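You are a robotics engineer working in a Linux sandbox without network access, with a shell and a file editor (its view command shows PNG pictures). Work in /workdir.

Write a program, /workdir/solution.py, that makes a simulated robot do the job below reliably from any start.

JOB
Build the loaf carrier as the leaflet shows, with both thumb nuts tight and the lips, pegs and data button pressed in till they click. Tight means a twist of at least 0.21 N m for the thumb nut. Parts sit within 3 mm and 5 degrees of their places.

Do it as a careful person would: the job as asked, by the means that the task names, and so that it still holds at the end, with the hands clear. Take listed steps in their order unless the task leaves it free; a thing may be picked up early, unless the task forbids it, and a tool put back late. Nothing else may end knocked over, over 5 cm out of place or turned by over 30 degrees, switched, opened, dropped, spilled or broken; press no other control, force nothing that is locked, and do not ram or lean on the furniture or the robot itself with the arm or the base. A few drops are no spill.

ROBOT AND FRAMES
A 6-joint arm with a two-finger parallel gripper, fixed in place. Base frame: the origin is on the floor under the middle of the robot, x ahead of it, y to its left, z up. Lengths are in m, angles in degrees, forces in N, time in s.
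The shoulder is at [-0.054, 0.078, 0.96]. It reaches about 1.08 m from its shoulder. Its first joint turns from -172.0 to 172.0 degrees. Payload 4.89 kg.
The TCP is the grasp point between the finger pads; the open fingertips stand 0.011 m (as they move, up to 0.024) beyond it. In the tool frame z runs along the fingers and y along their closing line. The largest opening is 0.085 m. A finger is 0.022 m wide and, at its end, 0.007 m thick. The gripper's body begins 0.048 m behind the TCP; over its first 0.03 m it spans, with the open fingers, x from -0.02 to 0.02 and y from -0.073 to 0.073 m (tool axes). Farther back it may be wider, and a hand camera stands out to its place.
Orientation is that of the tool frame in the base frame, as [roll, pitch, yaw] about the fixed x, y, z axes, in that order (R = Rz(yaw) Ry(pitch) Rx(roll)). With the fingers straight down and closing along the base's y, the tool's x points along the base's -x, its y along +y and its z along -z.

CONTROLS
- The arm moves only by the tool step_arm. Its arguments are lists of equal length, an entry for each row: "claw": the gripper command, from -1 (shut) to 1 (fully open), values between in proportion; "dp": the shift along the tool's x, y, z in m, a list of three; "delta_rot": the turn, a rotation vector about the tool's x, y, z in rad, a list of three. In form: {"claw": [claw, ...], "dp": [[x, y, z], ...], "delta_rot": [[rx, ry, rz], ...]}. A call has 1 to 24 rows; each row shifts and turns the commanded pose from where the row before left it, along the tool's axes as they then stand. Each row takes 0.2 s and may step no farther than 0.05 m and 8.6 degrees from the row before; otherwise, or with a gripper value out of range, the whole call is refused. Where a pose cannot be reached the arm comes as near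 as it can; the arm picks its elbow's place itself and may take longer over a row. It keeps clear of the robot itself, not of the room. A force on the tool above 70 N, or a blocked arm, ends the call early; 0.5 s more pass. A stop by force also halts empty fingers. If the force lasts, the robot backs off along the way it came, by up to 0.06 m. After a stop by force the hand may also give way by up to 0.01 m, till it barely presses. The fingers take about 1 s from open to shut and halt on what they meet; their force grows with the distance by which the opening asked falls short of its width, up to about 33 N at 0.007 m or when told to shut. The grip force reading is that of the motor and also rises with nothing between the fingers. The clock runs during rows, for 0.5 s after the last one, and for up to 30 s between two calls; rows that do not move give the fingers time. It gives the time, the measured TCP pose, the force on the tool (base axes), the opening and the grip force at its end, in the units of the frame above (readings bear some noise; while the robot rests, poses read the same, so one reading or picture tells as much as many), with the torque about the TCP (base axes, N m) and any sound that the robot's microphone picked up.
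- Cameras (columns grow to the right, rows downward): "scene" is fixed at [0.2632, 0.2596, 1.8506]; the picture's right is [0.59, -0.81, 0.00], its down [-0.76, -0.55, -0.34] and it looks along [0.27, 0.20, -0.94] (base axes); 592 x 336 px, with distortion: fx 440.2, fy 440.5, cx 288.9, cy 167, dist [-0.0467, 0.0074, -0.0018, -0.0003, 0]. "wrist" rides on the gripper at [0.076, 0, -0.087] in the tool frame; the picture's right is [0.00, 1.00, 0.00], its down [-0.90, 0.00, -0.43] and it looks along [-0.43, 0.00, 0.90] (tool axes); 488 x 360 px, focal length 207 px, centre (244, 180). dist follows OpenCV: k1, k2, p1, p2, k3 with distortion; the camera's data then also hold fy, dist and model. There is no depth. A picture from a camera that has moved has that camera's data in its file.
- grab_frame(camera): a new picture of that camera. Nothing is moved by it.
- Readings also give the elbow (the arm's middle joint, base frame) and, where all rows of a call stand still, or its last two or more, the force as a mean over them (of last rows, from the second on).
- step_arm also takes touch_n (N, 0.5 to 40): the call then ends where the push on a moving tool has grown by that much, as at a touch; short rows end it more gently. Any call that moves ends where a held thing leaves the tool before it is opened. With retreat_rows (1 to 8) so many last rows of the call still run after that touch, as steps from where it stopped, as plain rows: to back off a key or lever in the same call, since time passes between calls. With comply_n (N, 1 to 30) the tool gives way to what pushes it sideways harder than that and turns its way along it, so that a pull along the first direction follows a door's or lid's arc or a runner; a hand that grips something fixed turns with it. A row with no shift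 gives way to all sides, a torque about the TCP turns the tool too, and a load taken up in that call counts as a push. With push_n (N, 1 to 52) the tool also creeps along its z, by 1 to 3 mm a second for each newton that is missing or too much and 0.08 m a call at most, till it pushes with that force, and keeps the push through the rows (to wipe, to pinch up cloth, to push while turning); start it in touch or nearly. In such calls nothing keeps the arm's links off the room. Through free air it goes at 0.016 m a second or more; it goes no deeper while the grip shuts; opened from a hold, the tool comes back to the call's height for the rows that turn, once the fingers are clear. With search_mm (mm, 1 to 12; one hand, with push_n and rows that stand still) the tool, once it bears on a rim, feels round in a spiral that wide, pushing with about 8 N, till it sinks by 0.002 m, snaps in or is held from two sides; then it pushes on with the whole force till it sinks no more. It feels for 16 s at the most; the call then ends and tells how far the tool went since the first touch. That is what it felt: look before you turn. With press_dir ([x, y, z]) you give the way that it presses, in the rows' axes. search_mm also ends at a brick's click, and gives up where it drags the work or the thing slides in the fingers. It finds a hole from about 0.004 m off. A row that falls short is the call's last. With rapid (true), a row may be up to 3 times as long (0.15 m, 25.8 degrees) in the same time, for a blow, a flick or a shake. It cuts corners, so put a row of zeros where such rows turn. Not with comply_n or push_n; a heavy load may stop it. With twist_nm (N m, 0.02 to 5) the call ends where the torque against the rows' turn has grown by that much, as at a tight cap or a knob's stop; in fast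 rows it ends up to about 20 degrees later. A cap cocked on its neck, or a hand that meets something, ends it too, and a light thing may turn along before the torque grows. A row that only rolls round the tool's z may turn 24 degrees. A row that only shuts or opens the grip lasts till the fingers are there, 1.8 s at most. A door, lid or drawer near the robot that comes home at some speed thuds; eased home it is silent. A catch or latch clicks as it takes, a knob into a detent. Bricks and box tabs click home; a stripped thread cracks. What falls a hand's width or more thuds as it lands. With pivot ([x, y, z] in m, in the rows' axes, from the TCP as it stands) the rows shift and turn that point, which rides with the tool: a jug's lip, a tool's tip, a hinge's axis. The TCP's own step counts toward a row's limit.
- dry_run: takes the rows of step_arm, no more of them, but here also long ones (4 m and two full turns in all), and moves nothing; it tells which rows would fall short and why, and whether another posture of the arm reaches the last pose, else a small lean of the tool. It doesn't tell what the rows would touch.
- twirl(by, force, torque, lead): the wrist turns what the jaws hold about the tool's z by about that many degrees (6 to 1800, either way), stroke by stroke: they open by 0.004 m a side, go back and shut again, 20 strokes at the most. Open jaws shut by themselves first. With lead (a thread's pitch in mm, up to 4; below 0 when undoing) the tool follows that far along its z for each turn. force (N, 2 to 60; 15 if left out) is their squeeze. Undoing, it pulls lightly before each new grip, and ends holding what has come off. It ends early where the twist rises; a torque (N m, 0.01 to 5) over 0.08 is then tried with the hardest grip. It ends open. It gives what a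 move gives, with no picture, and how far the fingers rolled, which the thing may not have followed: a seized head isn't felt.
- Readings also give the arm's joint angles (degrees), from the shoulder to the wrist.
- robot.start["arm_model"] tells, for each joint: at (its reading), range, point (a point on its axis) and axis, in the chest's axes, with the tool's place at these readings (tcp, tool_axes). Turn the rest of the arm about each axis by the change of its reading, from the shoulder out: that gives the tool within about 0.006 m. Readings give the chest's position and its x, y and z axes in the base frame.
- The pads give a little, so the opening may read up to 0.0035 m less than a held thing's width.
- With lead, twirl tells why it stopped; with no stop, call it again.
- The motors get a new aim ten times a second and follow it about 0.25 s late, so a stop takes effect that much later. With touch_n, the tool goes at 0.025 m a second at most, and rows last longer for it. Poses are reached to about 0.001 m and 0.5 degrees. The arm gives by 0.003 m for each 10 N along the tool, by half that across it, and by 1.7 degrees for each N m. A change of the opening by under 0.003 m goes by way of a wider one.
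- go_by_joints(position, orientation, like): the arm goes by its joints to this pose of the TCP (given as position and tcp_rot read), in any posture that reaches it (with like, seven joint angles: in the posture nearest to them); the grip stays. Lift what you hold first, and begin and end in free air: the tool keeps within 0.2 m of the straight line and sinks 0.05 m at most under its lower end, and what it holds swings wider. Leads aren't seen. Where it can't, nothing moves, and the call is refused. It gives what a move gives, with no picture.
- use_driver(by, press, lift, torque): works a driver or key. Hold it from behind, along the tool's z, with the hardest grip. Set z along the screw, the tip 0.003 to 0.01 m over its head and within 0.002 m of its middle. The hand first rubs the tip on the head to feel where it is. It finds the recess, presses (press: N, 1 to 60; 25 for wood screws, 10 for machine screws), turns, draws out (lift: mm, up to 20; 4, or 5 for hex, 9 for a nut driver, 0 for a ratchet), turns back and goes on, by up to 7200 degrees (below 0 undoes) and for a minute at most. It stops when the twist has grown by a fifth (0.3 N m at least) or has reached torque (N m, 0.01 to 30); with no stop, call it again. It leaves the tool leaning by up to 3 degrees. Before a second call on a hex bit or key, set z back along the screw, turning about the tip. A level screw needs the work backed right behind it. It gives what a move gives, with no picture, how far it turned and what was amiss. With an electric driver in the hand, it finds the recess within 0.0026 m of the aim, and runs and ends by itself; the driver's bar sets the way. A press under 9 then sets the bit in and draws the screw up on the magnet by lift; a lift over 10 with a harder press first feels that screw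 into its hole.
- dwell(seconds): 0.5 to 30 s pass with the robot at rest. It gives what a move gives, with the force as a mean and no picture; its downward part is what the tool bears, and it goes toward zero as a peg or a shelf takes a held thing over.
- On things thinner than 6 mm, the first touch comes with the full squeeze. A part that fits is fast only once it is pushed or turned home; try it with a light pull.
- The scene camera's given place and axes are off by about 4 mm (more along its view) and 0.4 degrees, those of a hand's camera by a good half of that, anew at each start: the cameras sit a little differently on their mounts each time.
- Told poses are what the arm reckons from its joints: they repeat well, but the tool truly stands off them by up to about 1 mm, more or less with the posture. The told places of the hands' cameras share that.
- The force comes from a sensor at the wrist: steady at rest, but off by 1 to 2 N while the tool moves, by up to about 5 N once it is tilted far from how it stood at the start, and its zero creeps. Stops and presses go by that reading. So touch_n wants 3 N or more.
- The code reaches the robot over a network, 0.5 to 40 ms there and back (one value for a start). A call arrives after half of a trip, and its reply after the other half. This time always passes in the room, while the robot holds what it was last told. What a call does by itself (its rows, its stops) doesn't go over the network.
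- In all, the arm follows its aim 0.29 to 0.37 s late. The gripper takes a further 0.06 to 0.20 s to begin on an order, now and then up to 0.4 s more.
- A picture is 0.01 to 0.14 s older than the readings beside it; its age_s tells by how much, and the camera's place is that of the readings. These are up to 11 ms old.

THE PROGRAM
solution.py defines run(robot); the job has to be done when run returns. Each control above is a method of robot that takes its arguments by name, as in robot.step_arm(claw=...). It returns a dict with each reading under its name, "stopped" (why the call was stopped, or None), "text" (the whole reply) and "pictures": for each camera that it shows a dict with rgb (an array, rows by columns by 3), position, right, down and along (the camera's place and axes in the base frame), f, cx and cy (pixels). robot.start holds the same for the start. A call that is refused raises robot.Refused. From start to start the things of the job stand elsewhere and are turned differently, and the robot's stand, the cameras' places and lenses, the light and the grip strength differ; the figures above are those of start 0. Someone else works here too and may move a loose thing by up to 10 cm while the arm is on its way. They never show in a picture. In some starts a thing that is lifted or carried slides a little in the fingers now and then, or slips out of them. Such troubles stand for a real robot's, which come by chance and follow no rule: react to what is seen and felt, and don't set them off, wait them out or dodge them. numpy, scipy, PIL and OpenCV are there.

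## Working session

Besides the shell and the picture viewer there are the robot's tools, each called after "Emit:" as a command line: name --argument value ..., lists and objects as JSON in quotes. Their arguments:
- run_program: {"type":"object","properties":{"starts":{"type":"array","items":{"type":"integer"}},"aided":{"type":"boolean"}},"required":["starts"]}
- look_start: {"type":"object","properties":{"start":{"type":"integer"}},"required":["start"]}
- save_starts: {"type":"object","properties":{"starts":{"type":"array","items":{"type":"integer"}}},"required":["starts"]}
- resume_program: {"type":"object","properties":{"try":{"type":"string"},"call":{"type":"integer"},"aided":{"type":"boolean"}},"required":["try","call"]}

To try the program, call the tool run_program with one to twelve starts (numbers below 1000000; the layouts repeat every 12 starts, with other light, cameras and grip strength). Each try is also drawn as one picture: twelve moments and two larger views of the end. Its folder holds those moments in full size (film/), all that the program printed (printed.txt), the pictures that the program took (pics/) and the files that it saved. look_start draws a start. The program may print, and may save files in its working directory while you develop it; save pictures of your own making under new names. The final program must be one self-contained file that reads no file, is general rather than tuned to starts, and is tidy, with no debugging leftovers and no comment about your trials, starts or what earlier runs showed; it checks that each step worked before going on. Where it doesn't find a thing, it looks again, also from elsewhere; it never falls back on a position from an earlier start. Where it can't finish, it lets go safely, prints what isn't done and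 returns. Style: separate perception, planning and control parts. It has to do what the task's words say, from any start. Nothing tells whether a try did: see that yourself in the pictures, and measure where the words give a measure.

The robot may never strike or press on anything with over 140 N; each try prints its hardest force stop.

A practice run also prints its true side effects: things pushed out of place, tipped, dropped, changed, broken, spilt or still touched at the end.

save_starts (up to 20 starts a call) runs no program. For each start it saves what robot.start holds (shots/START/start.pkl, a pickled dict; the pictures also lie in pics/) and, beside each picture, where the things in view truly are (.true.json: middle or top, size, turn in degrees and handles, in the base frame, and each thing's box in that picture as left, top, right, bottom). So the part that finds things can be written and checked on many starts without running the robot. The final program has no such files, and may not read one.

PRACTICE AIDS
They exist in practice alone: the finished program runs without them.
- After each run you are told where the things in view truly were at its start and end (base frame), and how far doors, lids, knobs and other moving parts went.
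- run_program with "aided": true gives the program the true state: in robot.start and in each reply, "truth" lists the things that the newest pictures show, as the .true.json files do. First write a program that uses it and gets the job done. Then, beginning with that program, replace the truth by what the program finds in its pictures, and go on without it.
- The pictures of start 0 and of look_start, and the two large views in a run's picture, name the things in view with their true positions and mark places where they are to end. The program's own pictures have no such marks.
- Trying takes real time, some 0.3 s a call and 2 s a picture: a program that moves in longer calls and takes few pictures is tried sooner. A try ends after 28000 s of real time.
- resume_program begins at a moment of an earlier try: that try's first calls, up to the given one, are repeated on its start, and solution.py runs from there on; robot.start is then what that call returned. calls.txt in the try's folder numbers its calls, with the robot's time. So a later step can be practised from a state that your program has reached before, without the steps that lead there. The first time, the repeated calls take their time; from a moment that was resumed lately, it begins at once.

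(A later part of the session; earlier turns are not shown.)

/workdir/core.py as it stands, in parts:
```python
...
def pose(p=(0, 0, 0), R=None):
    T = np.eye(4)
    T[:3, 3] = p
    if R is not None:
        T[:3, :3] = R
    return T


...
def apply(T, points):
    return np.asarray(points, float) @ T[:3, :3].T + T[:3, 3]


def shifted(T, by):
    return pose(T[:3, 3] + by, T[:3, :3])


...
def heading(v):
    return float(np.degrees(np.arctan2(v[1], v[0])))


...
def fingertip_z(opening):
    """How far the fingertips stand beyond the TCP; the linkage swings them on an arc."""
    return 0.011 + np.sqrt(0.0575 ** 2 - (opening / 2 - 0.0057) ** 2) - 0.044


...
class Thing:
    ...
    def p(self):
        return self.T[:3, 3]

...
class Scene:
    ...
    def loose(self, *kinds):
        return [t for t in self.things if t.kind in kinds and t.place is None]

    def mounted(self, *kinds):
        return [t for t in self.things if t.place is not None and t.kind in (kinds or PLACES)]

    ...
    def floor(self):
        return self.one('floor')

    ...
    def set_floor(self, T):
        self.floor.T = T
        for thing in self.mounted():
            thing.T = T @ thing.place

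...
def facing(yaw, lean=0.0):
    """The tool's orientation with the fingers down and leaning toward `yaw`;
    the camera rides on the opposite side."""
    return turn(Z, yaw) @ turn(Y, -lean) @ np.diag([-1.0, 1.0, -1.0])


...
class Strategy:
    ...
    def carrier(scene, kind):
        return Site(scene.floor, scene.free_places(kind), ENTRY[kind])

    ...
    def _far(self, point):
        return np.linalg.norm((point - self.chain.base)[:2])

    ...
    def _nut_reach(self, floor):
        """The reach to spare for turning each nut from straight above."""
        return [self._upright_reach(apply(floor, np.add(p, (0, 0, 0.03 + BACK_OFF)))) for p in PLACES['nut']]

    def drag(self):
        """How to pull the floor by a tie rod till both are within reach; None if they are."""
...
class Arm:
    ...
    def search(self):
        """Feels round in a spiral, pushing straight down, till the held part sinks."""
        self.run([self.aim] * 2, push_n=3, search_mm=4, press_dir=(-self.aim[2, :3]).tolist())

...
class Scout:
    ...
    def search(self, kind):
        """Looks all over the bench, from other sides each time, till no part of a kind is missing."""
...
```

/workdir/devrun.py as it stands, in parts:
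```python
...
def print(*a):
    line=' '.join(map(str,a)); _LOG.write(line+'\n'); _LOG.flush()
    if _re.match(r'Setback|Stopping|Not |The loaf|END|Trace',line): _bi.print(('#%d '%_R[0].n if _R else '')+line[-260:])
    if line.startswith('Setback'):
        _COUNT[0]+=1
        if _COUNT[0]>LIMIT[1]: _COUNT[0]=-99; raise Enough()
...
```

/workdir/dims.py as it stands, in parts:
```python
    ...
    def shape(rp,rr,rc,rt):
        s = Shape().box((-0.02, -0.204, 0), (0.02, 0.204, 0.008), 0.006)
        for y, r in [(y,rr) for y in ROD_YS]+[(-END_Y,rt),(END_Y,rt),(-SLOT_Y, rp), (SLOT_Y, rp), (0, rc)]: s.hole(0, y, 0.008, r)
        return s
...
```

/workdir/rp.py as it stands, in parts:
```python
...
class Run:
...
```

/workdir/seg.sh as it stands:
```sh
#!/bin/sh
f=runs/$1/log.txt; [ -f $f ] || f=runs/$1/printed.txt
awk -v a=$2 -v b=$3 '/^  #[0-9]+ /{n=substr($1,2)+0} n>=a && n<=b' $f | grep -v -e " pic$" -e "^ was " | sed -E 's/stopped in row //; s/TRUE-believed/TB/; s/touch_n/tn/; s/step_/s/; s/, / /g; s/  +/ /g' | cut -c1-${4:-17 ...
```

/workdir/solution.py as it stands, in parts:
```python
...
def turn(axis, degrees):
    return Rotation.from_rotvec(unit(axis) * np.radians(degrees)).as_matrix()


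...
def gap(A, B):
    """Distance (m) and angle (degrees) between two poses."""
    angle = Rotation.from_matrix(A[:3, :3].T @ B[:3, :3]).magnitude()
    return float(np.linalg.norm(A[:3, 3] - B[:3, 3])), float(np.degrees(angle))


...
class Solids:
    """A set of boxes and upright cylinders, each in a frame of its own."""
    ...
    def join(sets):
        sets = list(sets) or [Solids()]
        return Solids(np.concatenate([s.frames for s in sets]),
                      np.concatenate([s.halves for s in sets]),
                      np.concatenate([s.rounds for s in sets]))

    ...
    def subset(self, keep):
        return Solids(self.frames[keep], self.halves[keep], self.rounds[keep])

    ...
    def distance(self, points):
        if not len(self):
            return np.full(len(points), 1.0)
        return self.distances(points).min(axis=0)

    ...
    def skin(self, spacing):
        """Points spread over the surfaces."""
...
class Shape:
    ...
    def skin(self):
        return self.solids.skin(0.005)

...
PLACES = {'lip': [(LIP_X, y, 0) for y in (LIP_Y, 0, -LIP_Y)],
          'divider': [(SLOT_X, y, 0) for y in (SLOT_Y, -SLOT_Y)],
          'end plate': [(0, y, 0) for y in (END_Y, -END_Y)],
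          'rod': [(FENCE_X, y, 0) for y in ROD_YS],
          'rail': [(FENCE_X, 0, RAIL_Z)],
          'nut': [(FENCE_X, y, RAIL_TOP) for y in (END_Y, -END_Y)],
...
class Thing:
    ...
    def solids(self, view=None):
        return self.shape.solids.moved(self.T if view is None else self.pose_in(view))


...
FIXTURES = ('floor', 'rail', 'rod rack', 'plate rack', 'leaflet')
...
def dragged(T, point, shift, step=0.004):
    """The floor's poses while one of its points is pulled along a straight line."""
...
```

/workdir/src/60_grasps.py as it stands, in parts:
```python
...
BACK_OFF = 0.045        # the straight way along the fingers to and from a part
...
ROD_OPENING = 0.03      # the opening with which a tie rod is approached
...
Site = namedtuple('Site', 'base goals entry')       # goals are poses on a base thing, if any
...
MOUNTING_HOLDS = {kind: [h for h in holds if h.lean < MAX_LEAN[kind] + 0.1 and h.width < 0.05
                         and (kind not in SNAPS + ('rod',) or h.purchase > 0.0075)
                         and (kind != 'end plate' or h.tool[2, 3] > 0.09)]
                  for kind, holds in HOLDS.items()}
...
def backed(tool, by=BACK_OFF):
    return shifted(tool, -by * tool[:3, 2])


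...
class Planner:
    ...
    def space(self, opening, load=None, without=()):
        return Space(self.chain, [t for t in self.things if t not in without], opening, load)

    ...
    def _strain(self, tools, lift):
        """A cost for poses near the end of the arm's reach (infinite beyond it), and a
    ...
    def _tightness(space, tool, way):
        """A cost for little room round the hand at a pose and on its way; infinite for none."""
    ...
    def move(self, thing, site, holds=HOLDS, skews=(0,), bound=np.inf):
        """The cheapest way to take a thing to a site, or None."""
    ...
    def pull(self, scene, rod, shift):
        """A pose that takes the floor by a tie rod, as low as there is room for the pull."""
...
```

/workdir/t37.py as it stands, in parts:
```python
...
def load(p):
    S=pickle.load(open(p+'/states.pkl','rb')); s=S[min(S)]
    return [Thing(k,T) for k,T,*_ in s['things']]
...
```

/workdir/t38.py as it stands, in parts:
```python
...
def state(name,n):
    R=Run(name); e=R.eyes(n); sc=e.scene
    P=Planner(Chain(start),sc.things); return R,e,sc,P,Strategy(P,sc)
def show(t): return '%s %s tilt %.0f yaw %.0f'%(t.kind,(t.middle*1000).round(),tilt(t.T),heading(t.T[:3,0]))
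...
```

```bash
cd /workdir; python - <<'EOF'
import cv2,glob,os,numpy as np
ims=[]
for d in sorted(glob.glob('runs/035_*')):
    fs=sorted(glob.glob(d+'/pics/*_wrist.png'),key=lambda f:int(os.path.basename(f).split('_')[0]))
    # the straight-down one of the last three inspection views
    import json
    best=min(fs[-3:],key=lambda f:json.load(open(f[:-4]+'.json')).get('along',[0,0,0])[2])
    im=cv2.imread(best)[0:260]; im=cv2.resize(im,None,fx=1.34,fy=1.34,interpolation=cv2.INTER_CUBIC)
    cv2.putText(im,d[-4:],(5,22),0,0.7,(0,255,255),2); ims.append(im)
cv2.imwrite('v/end035.png',np.vstack([np.hstack(ims[i:i+3]) for i in range(0,12,3)]))
EOF
awk '{print}' runs/035_start1014/calls.txt | sed -n 60,135p | awk '{printf "%s:%s:%s ", $1,$2,substr($4,1,4)}'; echo; grep -n "PULL\|Setback\|LOCATE" -A0 runs/034_start246/log.txt runs/033_start234/log.txt runs/032_start222/log.txt runs/031_start210/log.txt | grep -v "^--" | cut -c1-120 | grep "PULL\|tie rod"; grep -l "tie rod cannot" runs/0[23]*/printed.txt
```

```text
60:142.1:step 61:142.1:grab 62:145.2:step 63:145.2:grab 64:146.3:step 65:148.4:step 66:149.9:step 67:151.8:step 68:151.8:grab 69:155.2:step 70:155.2:grab 71:157.0:step 72:158.1:step 73:159.2:step 74:161.2:step 75:163.4:step 76:164.5:step 77:166.4:step 78:166.4:grab 79:172.1:step 80:172.2:grab 81:173.3:step 82:175.4:step 83:176.7:step 84:178.6:step 85:178.6:grab 86:184.2:step 87:184.2:grab 88:186.4:step 89:187.5:step 90:188.6:step 91:191.2:step 92:192.3:step 93:194.2:step 94:194.2:grab 95:200.7:step 96:201.8:step 97:201.8:grab 98:202.9:step 99:205.0:step 100:206.5:step 101:211.4:step 102:213.1:step 103:215.0:step 104:217.9:step 105:217.9:grab 106:221.0:step 107:221.0:grab 108:223.8:step 109:223.8:grab 110:229.1:step 111:229.1:grab 112:230.3:step 113:232.4:step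 114:233.7:step 115:235.6:step 116:235.6:grab 117:240.6:step 118:240.6:grab 119:242.4:step 120:243.5:step 121:244.6:step 122:247.5:step 123:248.8:step 124:250.7:step 125:250.7:grab 126:256.1:step 127:256.1:grab 128:257.3:step 129:259.4:step 130:260.9:step 131:262.8:step 132:262.8:grab 133:268.2:step 134:268.2:grab 135:270.0:step 
runs/034_start246/log.txt:205:== t250 #125 PULL [-79. -15.  -0.]
runs/033_start234/log.txt:147:== t198 #92 PULL [-80. -16.  -0.]
runs/033_start234/log.txt:166:== t228 #107 PULL [-12.  -0.  -0.]
runs/032_start222/log.txt:172:== t219 #108 PULL [-80. -16.  -0.]
runs/031_start210/log.txt:209:== t277 #143 PULL [-80. -16.  -0.]
runs/031_start210/log.txt:227:== t303 #157 PULL [-29. -10.  -0.]
runs/031_start210/log.txt:245:== t328 #171 PULL [-12.  -0.  -0.]
runs/035_start1014/printed.txt
```

View /workdir/v/end035.png

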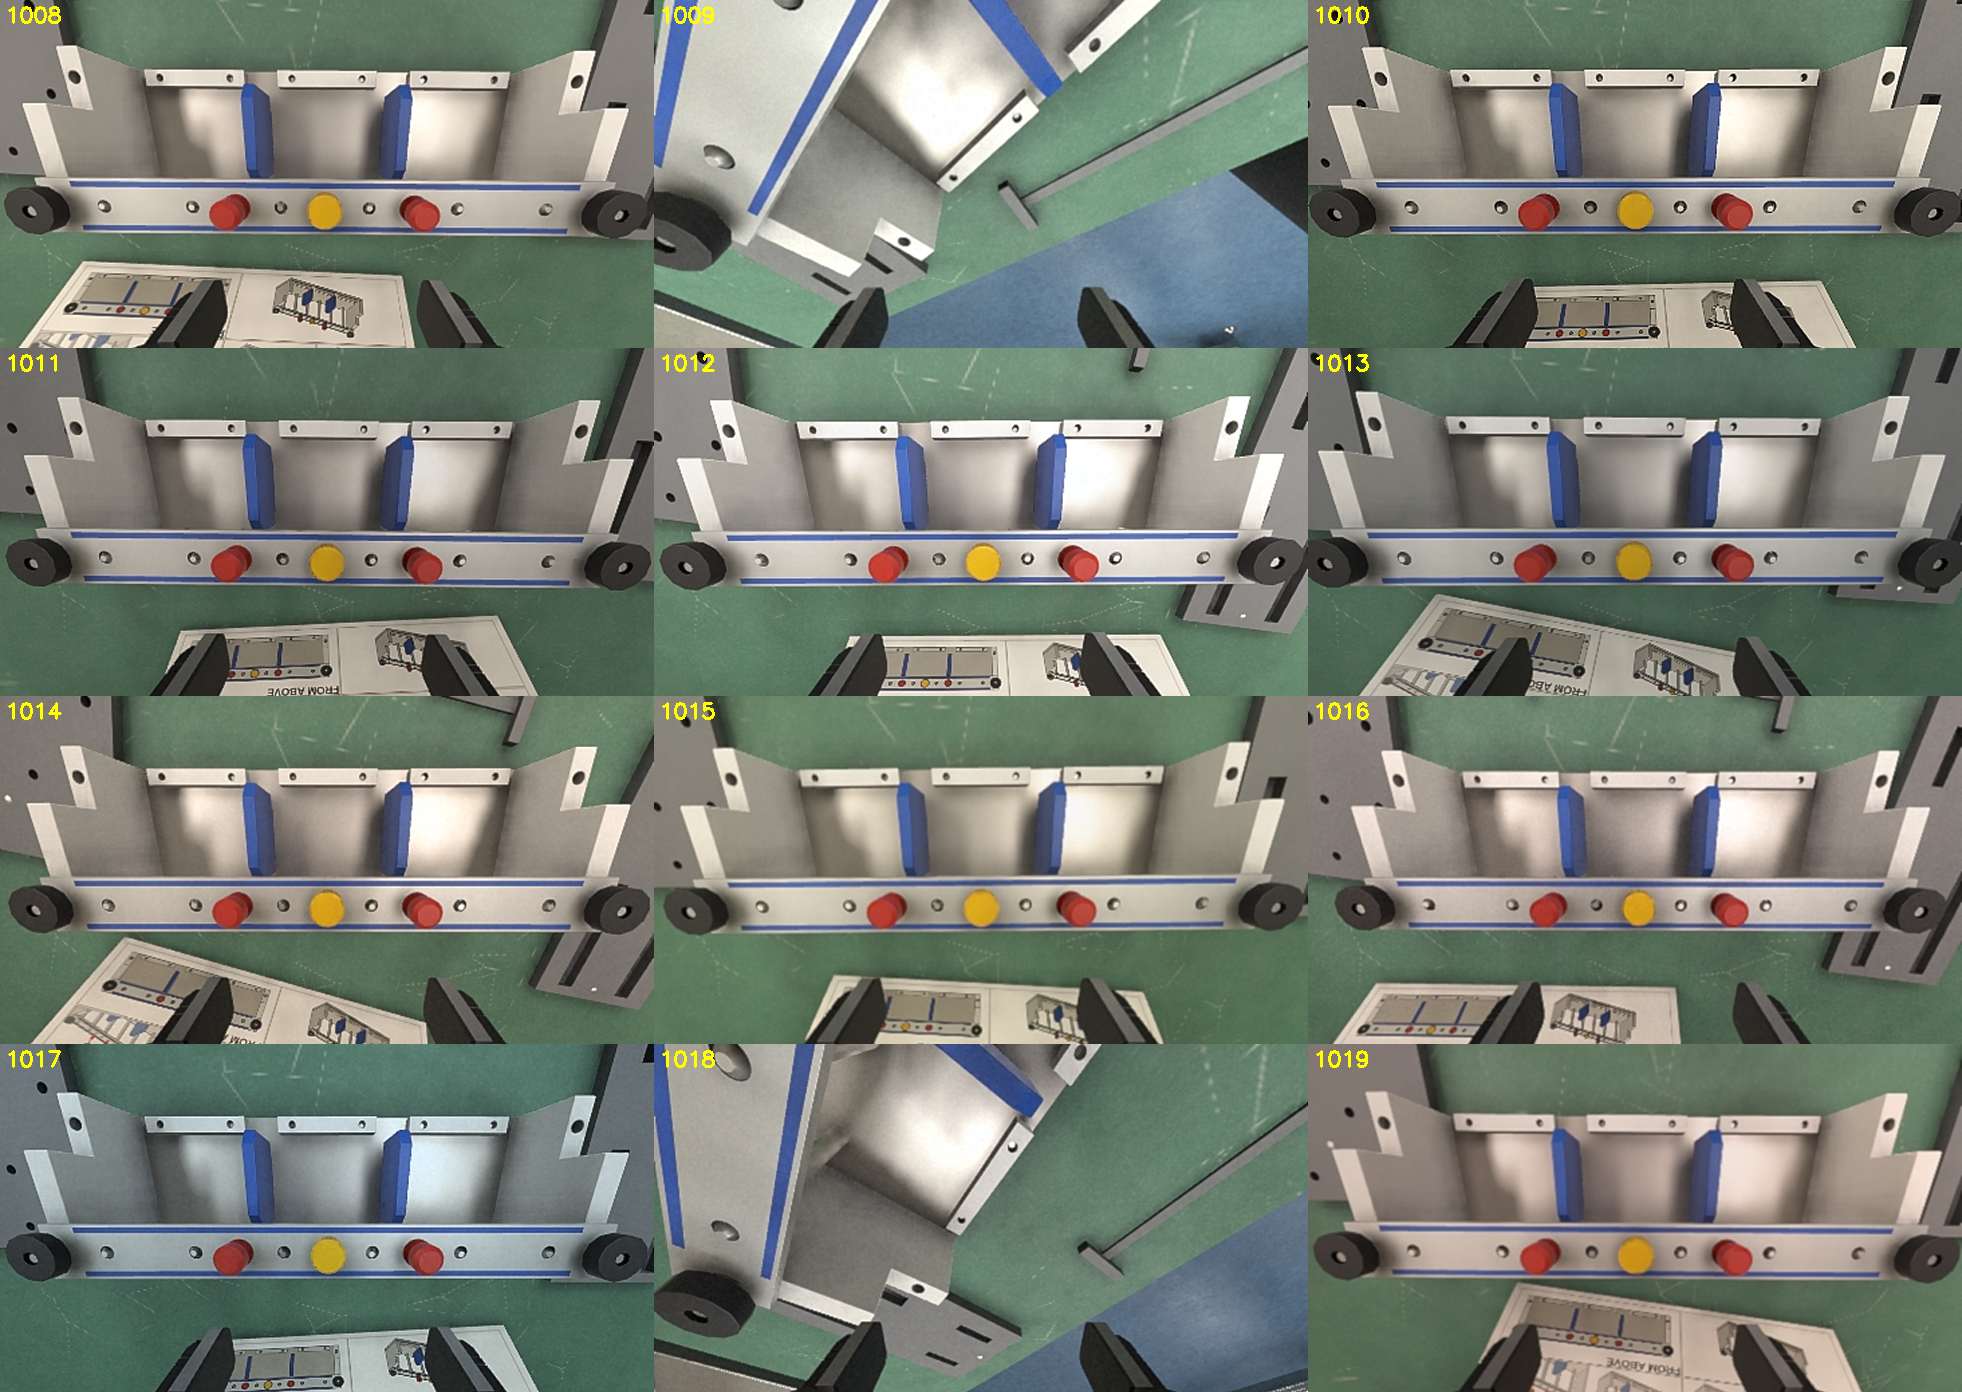

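```bash
cd /workdir; python - <<'EOF'
import cv2,glob,os,numpy as np
rows=[]
for d in ('runs/035_start1009','runs/035_start1018'):
    fs=sorted(glob.glob(d+'/pics/*_wrist.png'),key=lambda f:int(os.path.basename(f).split('_')[0]))
    ims=[cv2.imread(f) for f in fs[-8:]]
    for im,f in zip(ims,fs[-8:]): cv2.putText(im,d[-4:]+' '+os.path.basename(f)[:3],(5,22),0,0.7,(0,255,255),2)
    rows+= [np.hstack(ims[:4]),np.hstack(ims[4:])]
cv2.imwrite('v/end035b.png',np.vstack(rows))
EOF
echo; grep -h "twirl" runs/034_start24[0-3]/log.txt | cut -c1-260 | tail -6; python - <<'EOF'
import glob,re
for d in sorted(glob.glob('/workdir/runs/034_*')):
    L=open(d+'/log.txt').read().split('\n')
    print(d[-3:],'snaps',sum('heard=snap' in l or re.search(r'heard=.*snap',l) is not None for l in L),'tight',sum('rose to the torque' in l for l in L),'cracks',sum('crack' in l for l in L),'presses',sum('PRESS' in l for l in L))
EOF
```

```text
  #317 t640 twirl0 by=1800 lead=1.25 torque=0.3 [764.2 164.1 915.1] [-179.8, 0.0, 35.3] F[-0.2, -0.1, 1.3] T[0.02, -0.05, 0.01] w47.6  fingers rolled=960.0 strokes=6
  #320 t706 twirl0 by=1800 lead=1.25 torque=0.3 [764.5 164.5 912.6] [-179.1, 0.2, 35.5] F[-0.4, 0.1, 0.6] T[-0.01, -0.09, 0.01] w47.3  fingers rolled=900.0 strokes=6
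  #323 t744 twirl0 by=1800 lead=1.25 torque=0.3 [764.4 164.7 910.8] [-179.8, 0.2, -145.9] F[-0.5, -0.1, -0.1] T[0.01, -0.09, 0.0] w47.3 the twist at the wrist rose to the torque asked for fingers rolled=227.0 strokes=4
  #345 t842 twirl0 by=1800 lead=1.25 torque=0.3 [744.2 555.8 915.1] [-179.8, 0.1, 55.0] F[-0.2, -0.5, 0.4] T[0.1, -0.03, 0.01] w47.6  fingers rolled=970.0 strokes=6
  #349 t910 twirl0 by=1800 lead=1.25 torque=0.3 [744.6 556.3 912.4] [-179.8, -0.4, 55.3] F[0.3, -0.1, 1.2] T[0.03, 0.03, 0.01] w47.3  fingers rolled=900.0 strokes=6
  #352 t948 twirl0 by=1800 lead=1.25 torque=0.3 [744.4 555.8 910.5] [-179.6, 0.0, 163.4] F[-0.4, -0.3, 1.1] T[0.06, -0.08, 0.01] w47.3 the twist at the wrist rose to the torque asked for fingers rolled=304.0 strokes=4
240 snaps 6 tight 2 cracks 0 presses 0
241 snaps 6 tight 2 cracks 0 presses 0
242 snaps 6 tight 2 cracks 0 presses 0
243 snaps 6 tight 2 cracks 0 presses 0
244 snaps 6 tight 2 cracks 0 presses 1
245 snaps 6 tight 2 cracks 0 presses 0
246 snaps 6 tight 2 cracks 0 presses 0
247 snaps 6 tight 2 cracks 0 presses 0
248 snaps 6 tight 2 cracks 0 presses 0
249 snaps 6 tight 2 cracks 0 presses 0
250 snaps 6 tight 2 cracks 0 presses 0
251 snaps 6 tight 2 cracks 0 presses 1
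```

View /workdir/v/end035b.png

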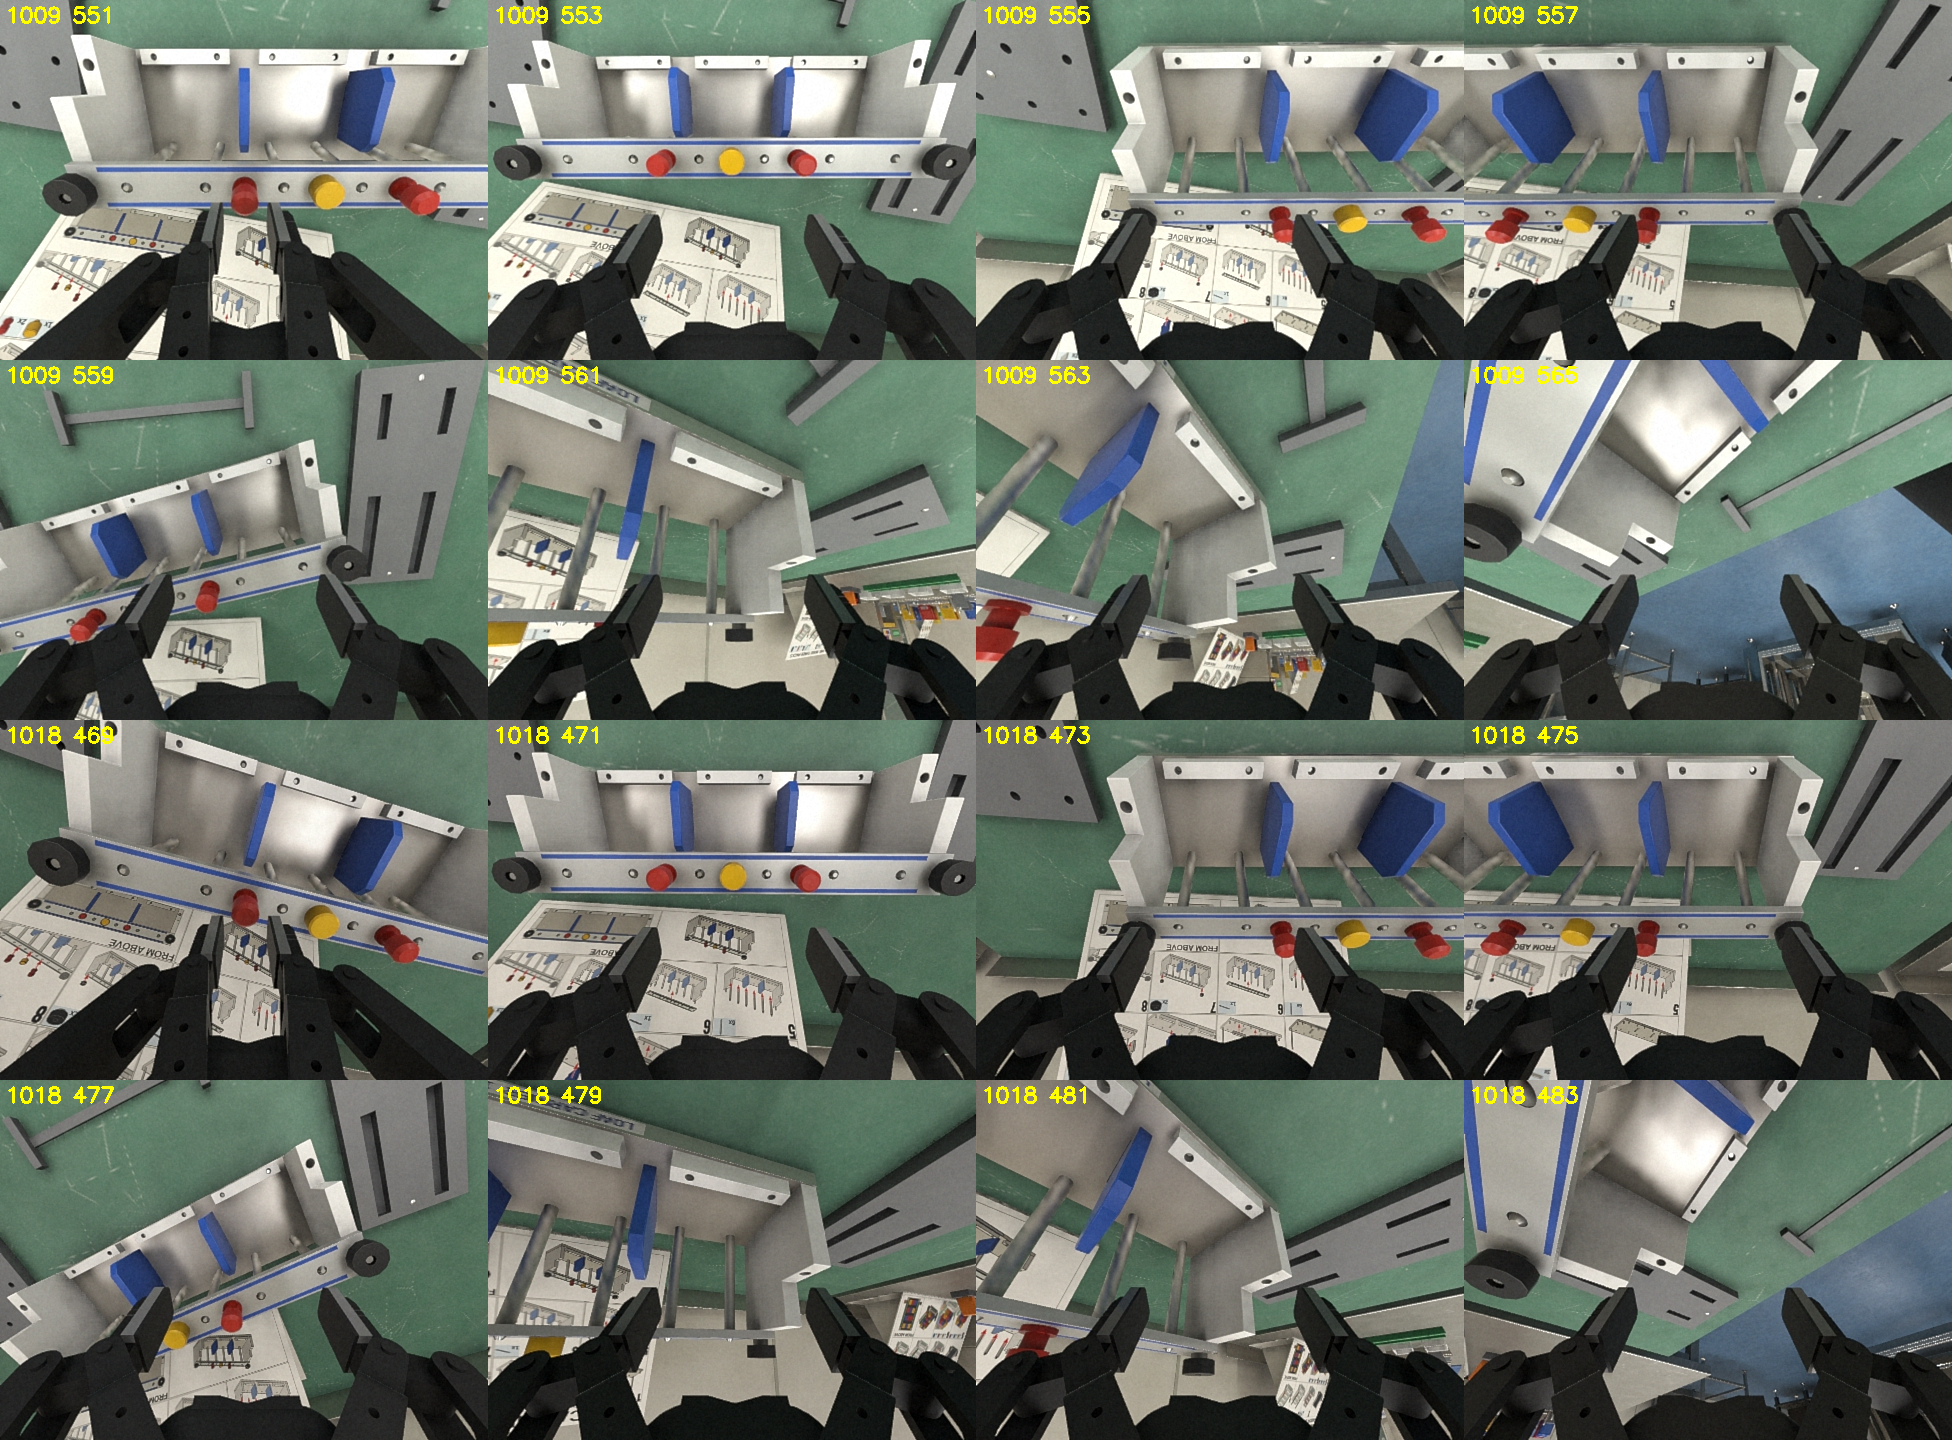

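```bash
cd /workdir; cat > t60.py <<'EOF'
# end truth of batch 035 (mm): rigid fit of the leaflet's places to the true middles
import numpy as np
D={
1008:("647 427 -87","P638 623,D639 491,P655 231,D645 363,R694 397,R691 461,R688 526,R700 269,R685 589,R697 333,T693 429,L590 425,L596 297,L584 553,N702 234"),
1009:("717 376 -80","P682 568,D701 438,R769 353,R757 415,R734 542,T763 384,L638 491,L661 365,N798 191,N727 577,T763 384"),
1010:("644 424 -89","P640 620,D638 488,P649 229,D642 361,R691 394,R689 458,R688 521,R694 266,R686 586,R693 330,T690 426,L591 295,L587 423,L584 551,N686 622"),
1011:("709 356 -87","P699 552,D702 420,P718 160,D707 292,R757 326,R754 390,R751 454,R762 198,R759 262,R748 518,T755 358,L652 353,L658 226,L646 481,N746 554"),
1012:("721 366 -82","P692 560,D708 429,P750 172,D727 302,R772 342,R762 405,R753 468,R790 214,R743 531,R781 278,T767 374,L665 358,L646 484,L684 231,N738 567"),
1013:("634 441 -86","P622 636,D625 504,P647 245,D635 376,R682 411,R678 476,R674 539,R691 284,R669 603,R687 347,T680 443,L577 437,L569 565,L586 309,N667 639"),
1014:("714 390 -78","P754 198,D696 452,P674 582,D723 327,R766 368,R753 431,R740 494,R792 244,R727 556,R778 306,T759 400,L684 253,L658 379,L632 504,N719 592"),
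1015:("649 375 -90","P649 571,D645 439,P650 179,D645 311,R696 343,R696 407,R696 471,R696 215,R695 535,R695 279,T696 375,L593 247,L592 375,L592 503,N695 571"),
1016:("611 474 -83","P585 669,D598 537,P636 280,D615 411,R660 449,R653 513,R644 576,R677 322,R635 639,R669 386,T657 481,L554 467,L538 594,L571 340,N631 675"),
1017:("581 120 -90","P581 -76,D577 56,P581 316,D576 183,R627 216,R627 152,R627 88,R627 24,R626 280,R628 -40,T626 121,L524 119,L524 -9,L523 247,N628 -76"),
1018:("628 432 -86","P614 627,D619 495,P642 236,D629 367,R676 403,R671 467,R667 531,R686 276,R662 594,R681 339,T674 434,L580 300,L571 428,L562 555,N688 240"),
1019:("635 370 -90","P634 174,D631 434,P635 566,D631 306,R681 338,R681 402,R681 466,R680 209,R681 530,R681 273,T680 369,L578 370,L579 498,L577 242,N682 566")}
PL={'P':[(0,196),(0,-196)],'D':[(-4,64),(-4,-64)],'R':[(46,y) for y in (160,96,32,-32,-96,-160)],'T':[(46,0)],'L':[(-57,y) for y in (128,0,-128)],'N':[(46,196),(46,-196)]}
for s,(f,parts) in D.items():
    x,y,a=map(float,f.split()); best=9e9
    for da in np.arange(-0.5,0.51,0.05):
        t=np.radians(a+90+da); R=np.array([[np.cos(t),-np.sin(t)],[np.sin(t),np.cos(t)]])
        best=min(best,max(min(np.linalg.norm(R@q+(x,y)-np.array(p[1:].split(),float)) for q in PL[p[0]]) for p in parts.split(',')))
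    print(s,'largest offset %.1f mm'%best)
EOF
python t60.py; sed -n '/def reach_for/,/^    def [a-z]*(/p' src/60_grasps.py; grep -n "ROD_OPENING" src/*.py; cat t38.py; grep -n "CARRY nut\|CARRY rail" runs/034_start246/log.txt | cut -c1-140
```

```text
1008 largest offset 1.1 mm
1009 largest offset 1.0 mm
1010 largest offset 1.2 mm
1011 largest offset 1.0 mm
1012 largest offset 1.3 mm
1013 largest offset 1.5 mm
1014 largest offset 1.1 mm
1015 largest offset 1.0 mm
1016 largest offset 1.4 mm
1017 largest offset 1.2 mm
1018 largest offset 1.2 mm
1019 largest offset 1.2 mm
    def reach_for(self, point, opening, bite, leans, without=()):
        """A pose with room round it whose fingertips reach past a point by a bite, or None."""
        space, outward = self.space(opening, without=without), heading(point - self.chain.base)
        for lean, swing in itertools.product(leans, (0, 30, -30, 60, -60, 90, -90, 135, -135)):
            R = facing(outward + swing, lean)
            tool = pose(point + (bite - fingertip_z(opening)) * R[:, 2], R)
            way = [backed(tool, by) for by in (0.015, 0.03, BACK_OFF)]
            if self._strain(tool[None], 0)[0] < 2 and self._tightness(space, tool, way) < 1.5:
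                return tool
        return None

    def stroke(self, thing, shift):
src/60_grasps.py:9:ROD_OPENING = 0.03      # the opening with which a tie rod is approached
src/60_grasps.py:296:        beside = self.space(ROD_OPENING, without=[scene.floor] + scene.mounted())
src/60_grasps.py:298:            tool = self.reach_for(apply(scene.floor.T, rod + height * Z), ROD_OPENING, 0.008, [lean])
src/75_hand.py:454:        self.go(backed(tool), ROD_OPENING)
src/75_hand.py:461:        arm.set_opening(ROD_OPENING)
# planner at a dumped state: t38.py run call kind
from rp import *
import time
start=pickle.load(open(sorted(glob.glob('shots/*/start.pkl'))[0],'rb'))
def state(name,n):
    R=Run(name); e=R.eyes(n); sc=e.scene
    P=Planner(Chain(start),sc.things); return R,e,sc,P,Strategy(P,sc)
def show(t): return '%s %s tilt %.0f yaw %.0f'%(t.kind,(t.middle*1000).round(),tilt(t.T),heading(t.T[:3,0]))
if __name__=='__main__':
    R,e,sc,P,S=state(sys.argv[1],int(sys.argv[2])); kind=sys.argv[3]
    print('floor',show(sc.floor))
    for t in sc.loose(kind):
        t0=time.time(); ok=[(h,p) for h in HOLDS[kind] for p in [P.pick(t,h,np.inf,SKEWS)] if p]
        print(show(t),'rank',rank(t),'picks',len(ok),[(round(h.lean),round(h.cost+p.cost,1)) for h,p in ok[:8]],'%.0fs'%(time.time()-t0))
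    t0=time.time(); m=S.toward_carrier(kind); print(m and (show(m.thing),m.cost,m.hold.lean,m.site.base and m.site.base.kind),'%.0fs'%(time.time()-t0))
658:== t726 #392 CARRY rail [554.9 424.9 751.9] [-0.  0. -0.] m0.91 -> floor cost 0.3 lean 0 open 56
702:== t772 #420 CARRY nut [523.  143.9 739.2] [-0.  -0.   4.7] m0.77 -> floor cost 1.3 lean 0 open 48
751:== t979 #450 CARRY nut [552.5  -9.6 743.3] [ -0.   34.5 -83.7] m0.66 -> bench cost 1.0 lean 15 open 48
776:== t1005 #466 CARRY nut [752.9 -92.9 740. ] [  0.   0. -15.] m0.74 -> floor cost 1.8 lean 0 open 48
```

```bash
cd /workdir; cat > t61.py <<'EOF'
from t38 import *
R,e,sc,P,S=state('034_start246',420)
T0=sc.floor.T.copy(); print('floor',show(sc.floor),[t.kind for t in sc.mounted()][-2:])
for dx in (0,0.002,0.004,0.008,0.015,0.03):
    sc.set_floor(shifted(T0,dx*X)); d=S.drag()
    print('dx',dx,'spare',(np.array(S._nut_reach(sc.floor.T))*1000).round(1),'drag',d and (d.shift*1000).round(1))
    if d:
        print('   pull',P.pull(sc,d.rod,d.shift) is not None)
        pt=apply(sc.floor.T,d.rod+0.134*Z); space=P.space(ROD_OPENING); outward=heading(pt-P.chain.base)
        for lean in (0,15,30,45):
            out=[]
            for swing in (0,30,-30,60,-60,90,-90):
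                Rm=facing(outward+swing,lean); tool=pose(pt+(0.008-fingertip_z(ROD_OPENING))*Rm[:,2],Rm)
                way=[backed(tool,by) for by in (0.015,0.03,BACK_OFF)]
                out.append('%.1f/%.1f'%(P._strain(tool[None],0)[0],P._tightness(space,tool,way)))
            print('   lean',lean,*out)
        site=S.carrier(sc,'nut'); 
        for t in sc.loose('nut')[:1]:
            far=Site(sc.floor,[max(site.goals,key=lambda g:S._far(apply(sc.floor.T,g[:3,3])))],site.entry)
            m=P.move(t,far,MOUNTING_HOLDS); print('   far nut mountable',m and round(m.cost,1))
EOF
python t61.py; sed -n '/def _strain/,/def pick/p' src/60_grasps.py; grep -n "tie rod\|PULL" runs/0[23]*/log.txt | awk -F: '{print $1}' | sort | uniq -c | sort -rn | head -3; grep -h "PULL" runs/03*/log.txt | awk '{t=substr($2,2)+0; if (t>550) print}'
```

```text
floor floor [713. 389. 819.] tilt 0 yaw 12 ['rod', 'rod']
dx 0 spare [  8.2 120.3] drag None
dx 0.002 spare [  6.8 118.4] drag None
dx 0.004 spare [  5.3 116.6] drag [-4.9 -6.3 -0. ]
   pull False
   lean 0 2.0/0.1 2.1/0.1 2.1/0.1 2.1/0.1 2.1/0.1 2.2/0.1 2.2/0.1
   lean 15 0.0/inf 0.1/inf 0.0/inf 0.1/inf 0.1/inf 2.6/inf 2.2/inf
   lean 30 0.0/inf 0.1/inf 0.0/inf 0.1/inf 0.1/inf inf/inf 2.5/inf
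   lean 45 0.0/inf 0.1/inf 0.0/inf 0.1/inf 0.1/inf inf/inf inf/inf
   far nut mountable 3.5
dx 0.008 spare [  2.4 112.9] drag [-10.8  -4.4  -0. ]
   pull False
   lean 0 inf/0.1 inf/0.1 inf/0.1 inf/0.1 inf/0.1 inf/0.1 inf/0.1
   lean 15 0.0/inf 0.1/inf 0.0/inf 0.1/inf 0.1/inf inf/inf inf/inf
   lean 30 0.0/inf 0.1/inf 0.0/inf 0.1/inf 0.1/inf inf/inf inf/inf
   lean 45 0.0/inf 0.1/inf 0.0/inf 0.1/inf 0.1/inf inf/inf inf/inf
   far nut mountable None
dx 0.015 spare [ -2.6 106.4] drag [-19.   -4.1  -0. ]
   pull False
   lean 0 inf/inf inf/inf inf/inf inf/inf inf/inf inf/inf inf/inf
   lean 15 0.0/inf 0.1/inf 0.0/inf 0.1/inf 0.1/inf inf/inf inf/inf
   lean 30 0.0/inf 0.1/inf 0.0/inf 0.1/inf 0.1/inf inf/inf inf/inf
   lean 45 0.0/inf 0.1/inf 0.0/inf 0.1/inf 0.1/inf inf/inf inf/inf
   far nut mountable None
dx 0.03 spare [-13.6  92.6] drag [-30.4  -6.5  -0. ]
   pull False
   lean 0 inf/inf inf/inf inf/inf inf/inf inf/inf inf/inf inf/inf
   lean 15 0.0/inf 0.1/inf 0.0/inf 0.1/inf 0.1/inf inf/inf inf/inf
   lean 30 0.0/inf 0.1/inf 0.0/inf 0.1/inf 0.1/inf inf/inf inf/inf
   lean 45 0.0/inf 0.1/inf 0.0/inf 0.1/inf 0.1/inf inf/inf inf/inf
   far nut mountable None
    def _strain(self, tools, lift):
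        """A cost for poses near the end of the arm's reach (infinite beyond it), and a
        small one that keeps the last joint near the middle of its range."""
        q, spare = self.chain.joints(tools)
        for by in (-BACK_OFF * tools[:, :3, 2], lift * Z):
            moved = tools.copy()
            moved[:, :3, 3] += by
            spare = np.minimum(spare, self.chain.spare(moved))
        cost = 150 * np.maximum(0.02 - spare, 0) + 0.1 * np.abs(q[:, 5])
        cost += 3 * np.maximum(np.abs(q[:, 5]) - 2.6, 0)
        return np.where(spare > LEAST_SPARE, cost, np.inf)

    @staticmethod
    def _tightness(space, tool, way):
        """A cost for little room round the hand at a pose and on its way; infinite for none."""
        if space.clearance(tool, 0.001, False) < 0.001:
            return np.inf
        least = 0.008
        for T in [shifted(tool, 0.005 * Z)] + way:
            least = space.clearance(T, least, False)
            if least < 0.0012:
                return np.inf
        return 5 * (1 - least / 0.008) ** 2

    @staticmethod
    def _blindness(space, tool, point):
        """A cost for a pose from which other things hide a point from the camera."""
        return float(space.solids.hide(apply(tool, CAMERA_AT), np.array([point]))[0])

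    def pick(self, thing, hold, bound=np.inf, skews=(0,)):
      4 runs/034_start241/log.txt
      3 runs/031_start210/log.txt
      3 runs/028_start112/log.txt
```

```bash
cd /workdir; cp solution.py /workdir/solution_035.txt; grep -n "LEAST_SPARE =" src/*.py; cat > t62.py <<'EOF'
from t38 import *
for s in range(240,252):
    name='034_start%d'%s; R=Run(name)
    pulls=[(int(l.split('#')[1].split()[0]),l.split('PULL')[1]) for l in R.L if 'PULL' in l]
    if not pulls: continue
    n_nut=next(int(l.split('#')[1].split()[0]) for l in R.L if 'CARRY nut' in l and 'floor cost' in l)
    n_div=next(int(l.split('#')[1].split()[0]) for l in R.L if 'CARRY divider' in l)
    out=[]
    for n in (pulls[0][0],n_div,n_nut):
        _,e,sc,P,S=state(name,n); out.append(min(S._nut_reach(sc.floor.T))*1000)
    _,e,sc,P,S=state(name,pulls[0][0]); floor=sc.floor
    now=S._nut_reach(floor.T); rod=np.array(PLACES['nut'][np.argmin(now)])*(1,1,0)
    fixed=Solids.join(t.solids() for t in sc.loose(*FIXTURES[1:],'rest')); rim=floor.shape.solids.subset([0]).skin(0.01)
    wanted=min(0.006,fixed.distance(apply(floor.T,rim)).min()-0.001); best=(-9,)
    for angle in range(100,261,10):
        way=floor.T[:3,:3]@turn(Z,angle)@X
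        for T in dragged(floor.T,rod,0.14*way):
            if fixed.distance(apply(T,rim)).min()<wanted: break
            best=max(best,(round(min(S._nut_reach(T))*1000,1),angle,round(gap(floor.T,T)[0]*1000),round(gap(floor.T,T)[1])))
    print(s%12,'spare before/after pulls/at nuts',np.round(out,1),'max',best,[p[1] for p in pulls])
EOF
python t62.py; ./seg.sh 034_start246 125 136 200
```

```text
src/50_reach.py:130:LEAST_SPARE = 0.004
0 spare before/after pulls/at nuts [-10.1   8.9   9. ] max (np.float64(84.3), 210, 75, 11) [' [-25. -10.  -0.]']
1 spare before/after pulls/at nuts [-56.5   9.2   8.2] max (np.float64(51.4), 210, 83, 12) [' [-73. -27.  -0.]', ' [-64. -15.  -0.]', ' [-29. -10.  -0.]', ' [-12.  -2.  -0.]']
2 spare before/after pulls/at nuts [ 2.9 10.9 10.7] max (np.float64(89.8), 200, 65, 12) [' [-11.  -4.  -0.]']
3 spare before/after pulls/at nuts [ 2.9  9.7 10.3] max (np.float64(91.7), 190, 61, 14) [' [-11.  -2.  -0.]']
4 spare before/after pulls/at nuts [-38.7  11.   10.8] max (np.float64(53.9), 200, 66, 12) [' [-47. -27.  -0.]', ' [-12.   1.  -0.]']
5 spare before/after pulls/at nuts [-26.4  10.6  10.5] max (np.float64(88.7), 220, 99, 11) [' [-38. -22.  -0.]']
6 spare before/after pulls/at nuts [-54.2   7.8   8.2] max (np.float64(23.2), 190, 54, 12) [' [-79. -15.  -0.]']
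8 spare before/after pulls/at nuts [-35.9   8.5   8.4] max (np.float64(53.7), 220, 78, 8) [' [-46. -29.   0.]', ' [-15.  -4.   0.]']
 floor 0.82 floor [749.4 405.2 756.2] [ 0. -0. 1.] m0.00 TB [0.6 0.8 0.3] yaw -89.0 tilt 0
 height 0.6 lip [694.6 276.3 756.2] [ 0. -0. 1.] m0.83 TB [0.4 0.7 0.8] yaw -89.0 tilt 0
== t250 #125 PULL [-79. -15. -0.]
 #126 t255 s17 [768.2 582.1 837.5] [-179.7 29.9 -140.4] F[0.1 -1.3 3.4] T[0.02 0.23 0.0] w30.0 
 floor 0.71 floor [749.4 404.9 756.2] [ 0. -0. 1.] m0.00 TB [0.6 1.1 0.3] yaw -89.0 tilt 0
 #128 t256 s2 [772.3 585.8 827.9] [-179.7 29.9 -140.4] F[0.3 -0.9 3.4] T[-0.04 0.24 0.02] w29.6 
 #129 t258 s7 tn=8 [785.6 596.2 798.3] [-179.7 29.9 -140.4] F[-0.1 -1.2 3.3] T[0.0 0.17 0.01] w30.0 
 #130 t259 s1 [785.5 596.3 798.3] [-179.7 29.9 -140.4] F[-0.6 -0.3 4.1] T[-0.1 0.17 -0.06] w8.0 
 #131 t264 s21 tn=35 [708.5 583.5 798. ] [-180.0 30.3 -140.2] F[5.4 7.0 3.3] T[-0.02 0.1 0.04] w8.0 
 #132 t266 s1 [708.5 583.6 798. ] [-180.0 30.3 -140.2] F[0.0 -0.7 3.5] T[-0.08 0.22 -0.04] w29.6 
 #133 t268 s6 [689.6 566.7 837.9] [-179.6 29.9 -140.5] F[0.6 -0.8 2.7] T[-0.03 0.24 0.0] w29.6 
== t268 #133 LOCATE_FLOOR
 #134 t271 s10 [669.9 500.9 945.3] [-179.6 18.9 -169.0] F[0.5 -0.9 2.3] T[0.09 0.19 0.01] w85.3 
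 #136 t274 s11 [716.9 267.1 943.1] [179.9 18.6 -169.0] F[0.4 0.0 2.2] T[-0.03 0.17 -0.04] w85.3 
```

```bash
cd /workdir; grep -A11 "PULL" runs/034_start241/log.txt | grep "PULL\|touch_n=35\| floor \|LOCATE" | cut -c1-200; for r in 033_start229 032_start217 031_start205; do echo $r; grep "PULL\|touch_n=35" runs/$r/log.txt | cut -c1-170; done
```

```text
== t210 #104 PULL [-73. -27.  -0.]
 floor 0.78 floor [752.7 402.5 756.3] [ 0.  -0.   0.6] m0.00 TRUE-believed [-0.7 -0.4  0.2] yaw -89.0 tilt 0
  #110 t223 step_20 touch_n=35 [755.3 579.9 796.7] [-179.7, 29.8, -140.9] F[0.0, 0.2, 1.0] T[-0.06, 0.1, 0.0] w0.0 stopped in row 12: the held thing left the tool; the commanded pose is now the measur
== t226 #112 LOCATE_FLOOR
== t235 #118 PULL [-64. -15.  -0.]
 floor 0.77 floor [743.6 399.8 756.3] [ 0.  -0.   3.3] m0.00 TRUE-believed [-0.6  0.2  0.2] yaw -87.0 tilt 0
  #124 t250 step_17 touch_n=35 [717.7 580.4 799.2] [179.9, 30.0, -140.2] F[-0.4, 0.2, 0.8] T[-0.06, 0.04, -0.02] w0.0 stopped in row 17: the held thing left the tool; the commanded pose is now the mea
== t253 #126 LOCATE_FLOOR
== t262 #132 PULL [-29. -10.  -0.]
 floor 0.78 floor [725.7 396.4 756.4] [ 0.  -0.   8.7] m0.00 TRUE-believed [-0.7 -0.4  0.1] yaw -81.0 tilt 0
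  #138 t274 step_8 touch_n=35 [708.4 583.9 800.5] [179.9, 30.3, -138.7] F[4.9, 6.6, 0.5] T[0.01, 0.06, 0.04] w8.0  
== t278 #140 LOCATE_FLOOR
== t287 #146 PULL [-12.  -2.  -0.]
 floor 0.81 floor [715.5 392.7 756.4] [ 0.  -0.  11.9] m0.00 TRUE-believed [-0.5  0.3  0.1] yaw -78.0 tilt 0
  #152 t298 step_4 touch_n=35 [706.  587.3 799.6] [-179.9, 30.7, -137.9] F[6.0, 4.5, 0.6] T[0.06, -0.1, -0.01] w8.0  
== t302 #154 LOCATE_FLOOR
033_start229
== t206 #101 PULL [-71. -27.  -0.]
  #107 t220 step_20 touch_n=35 [717.2 571.2 799. ] [179.8, 30.3, -140.2] F[4.4, 8.8, 0.1] T[0.17, -0.02, 0.08] w8.0  
032_start217
== t313 #159 PULL [-73. -27.  -0.]
  #165 t327 step_20 touch_n=35 [720.7 569.7 799.5] [180.0, 30.6, -140.8] F[5.7, 8.3, -1.2] T[0.24, 0.01, 0.17] w8.0  
== t339 #173 PULL [-12.   0.  -0.]
  #179 t350 step_3 touch_n=35 [716.3 573.5 799.8] [-180.0, 30.4, -139.1] F[8.8, 1.0, -1.2] T[0.21, -0.09, 0.07] w8.0  
031_start205
== t223 #116 PULL [-79. -15.  -0.]
  #122 t237 step_21 touch_n=35 [710.2 582.2 800.3] [179.6, 30.4, -140.6] F[4.8, 8.5, -0.3] T[0.0, -0.17, 0.06] w7.9  
```

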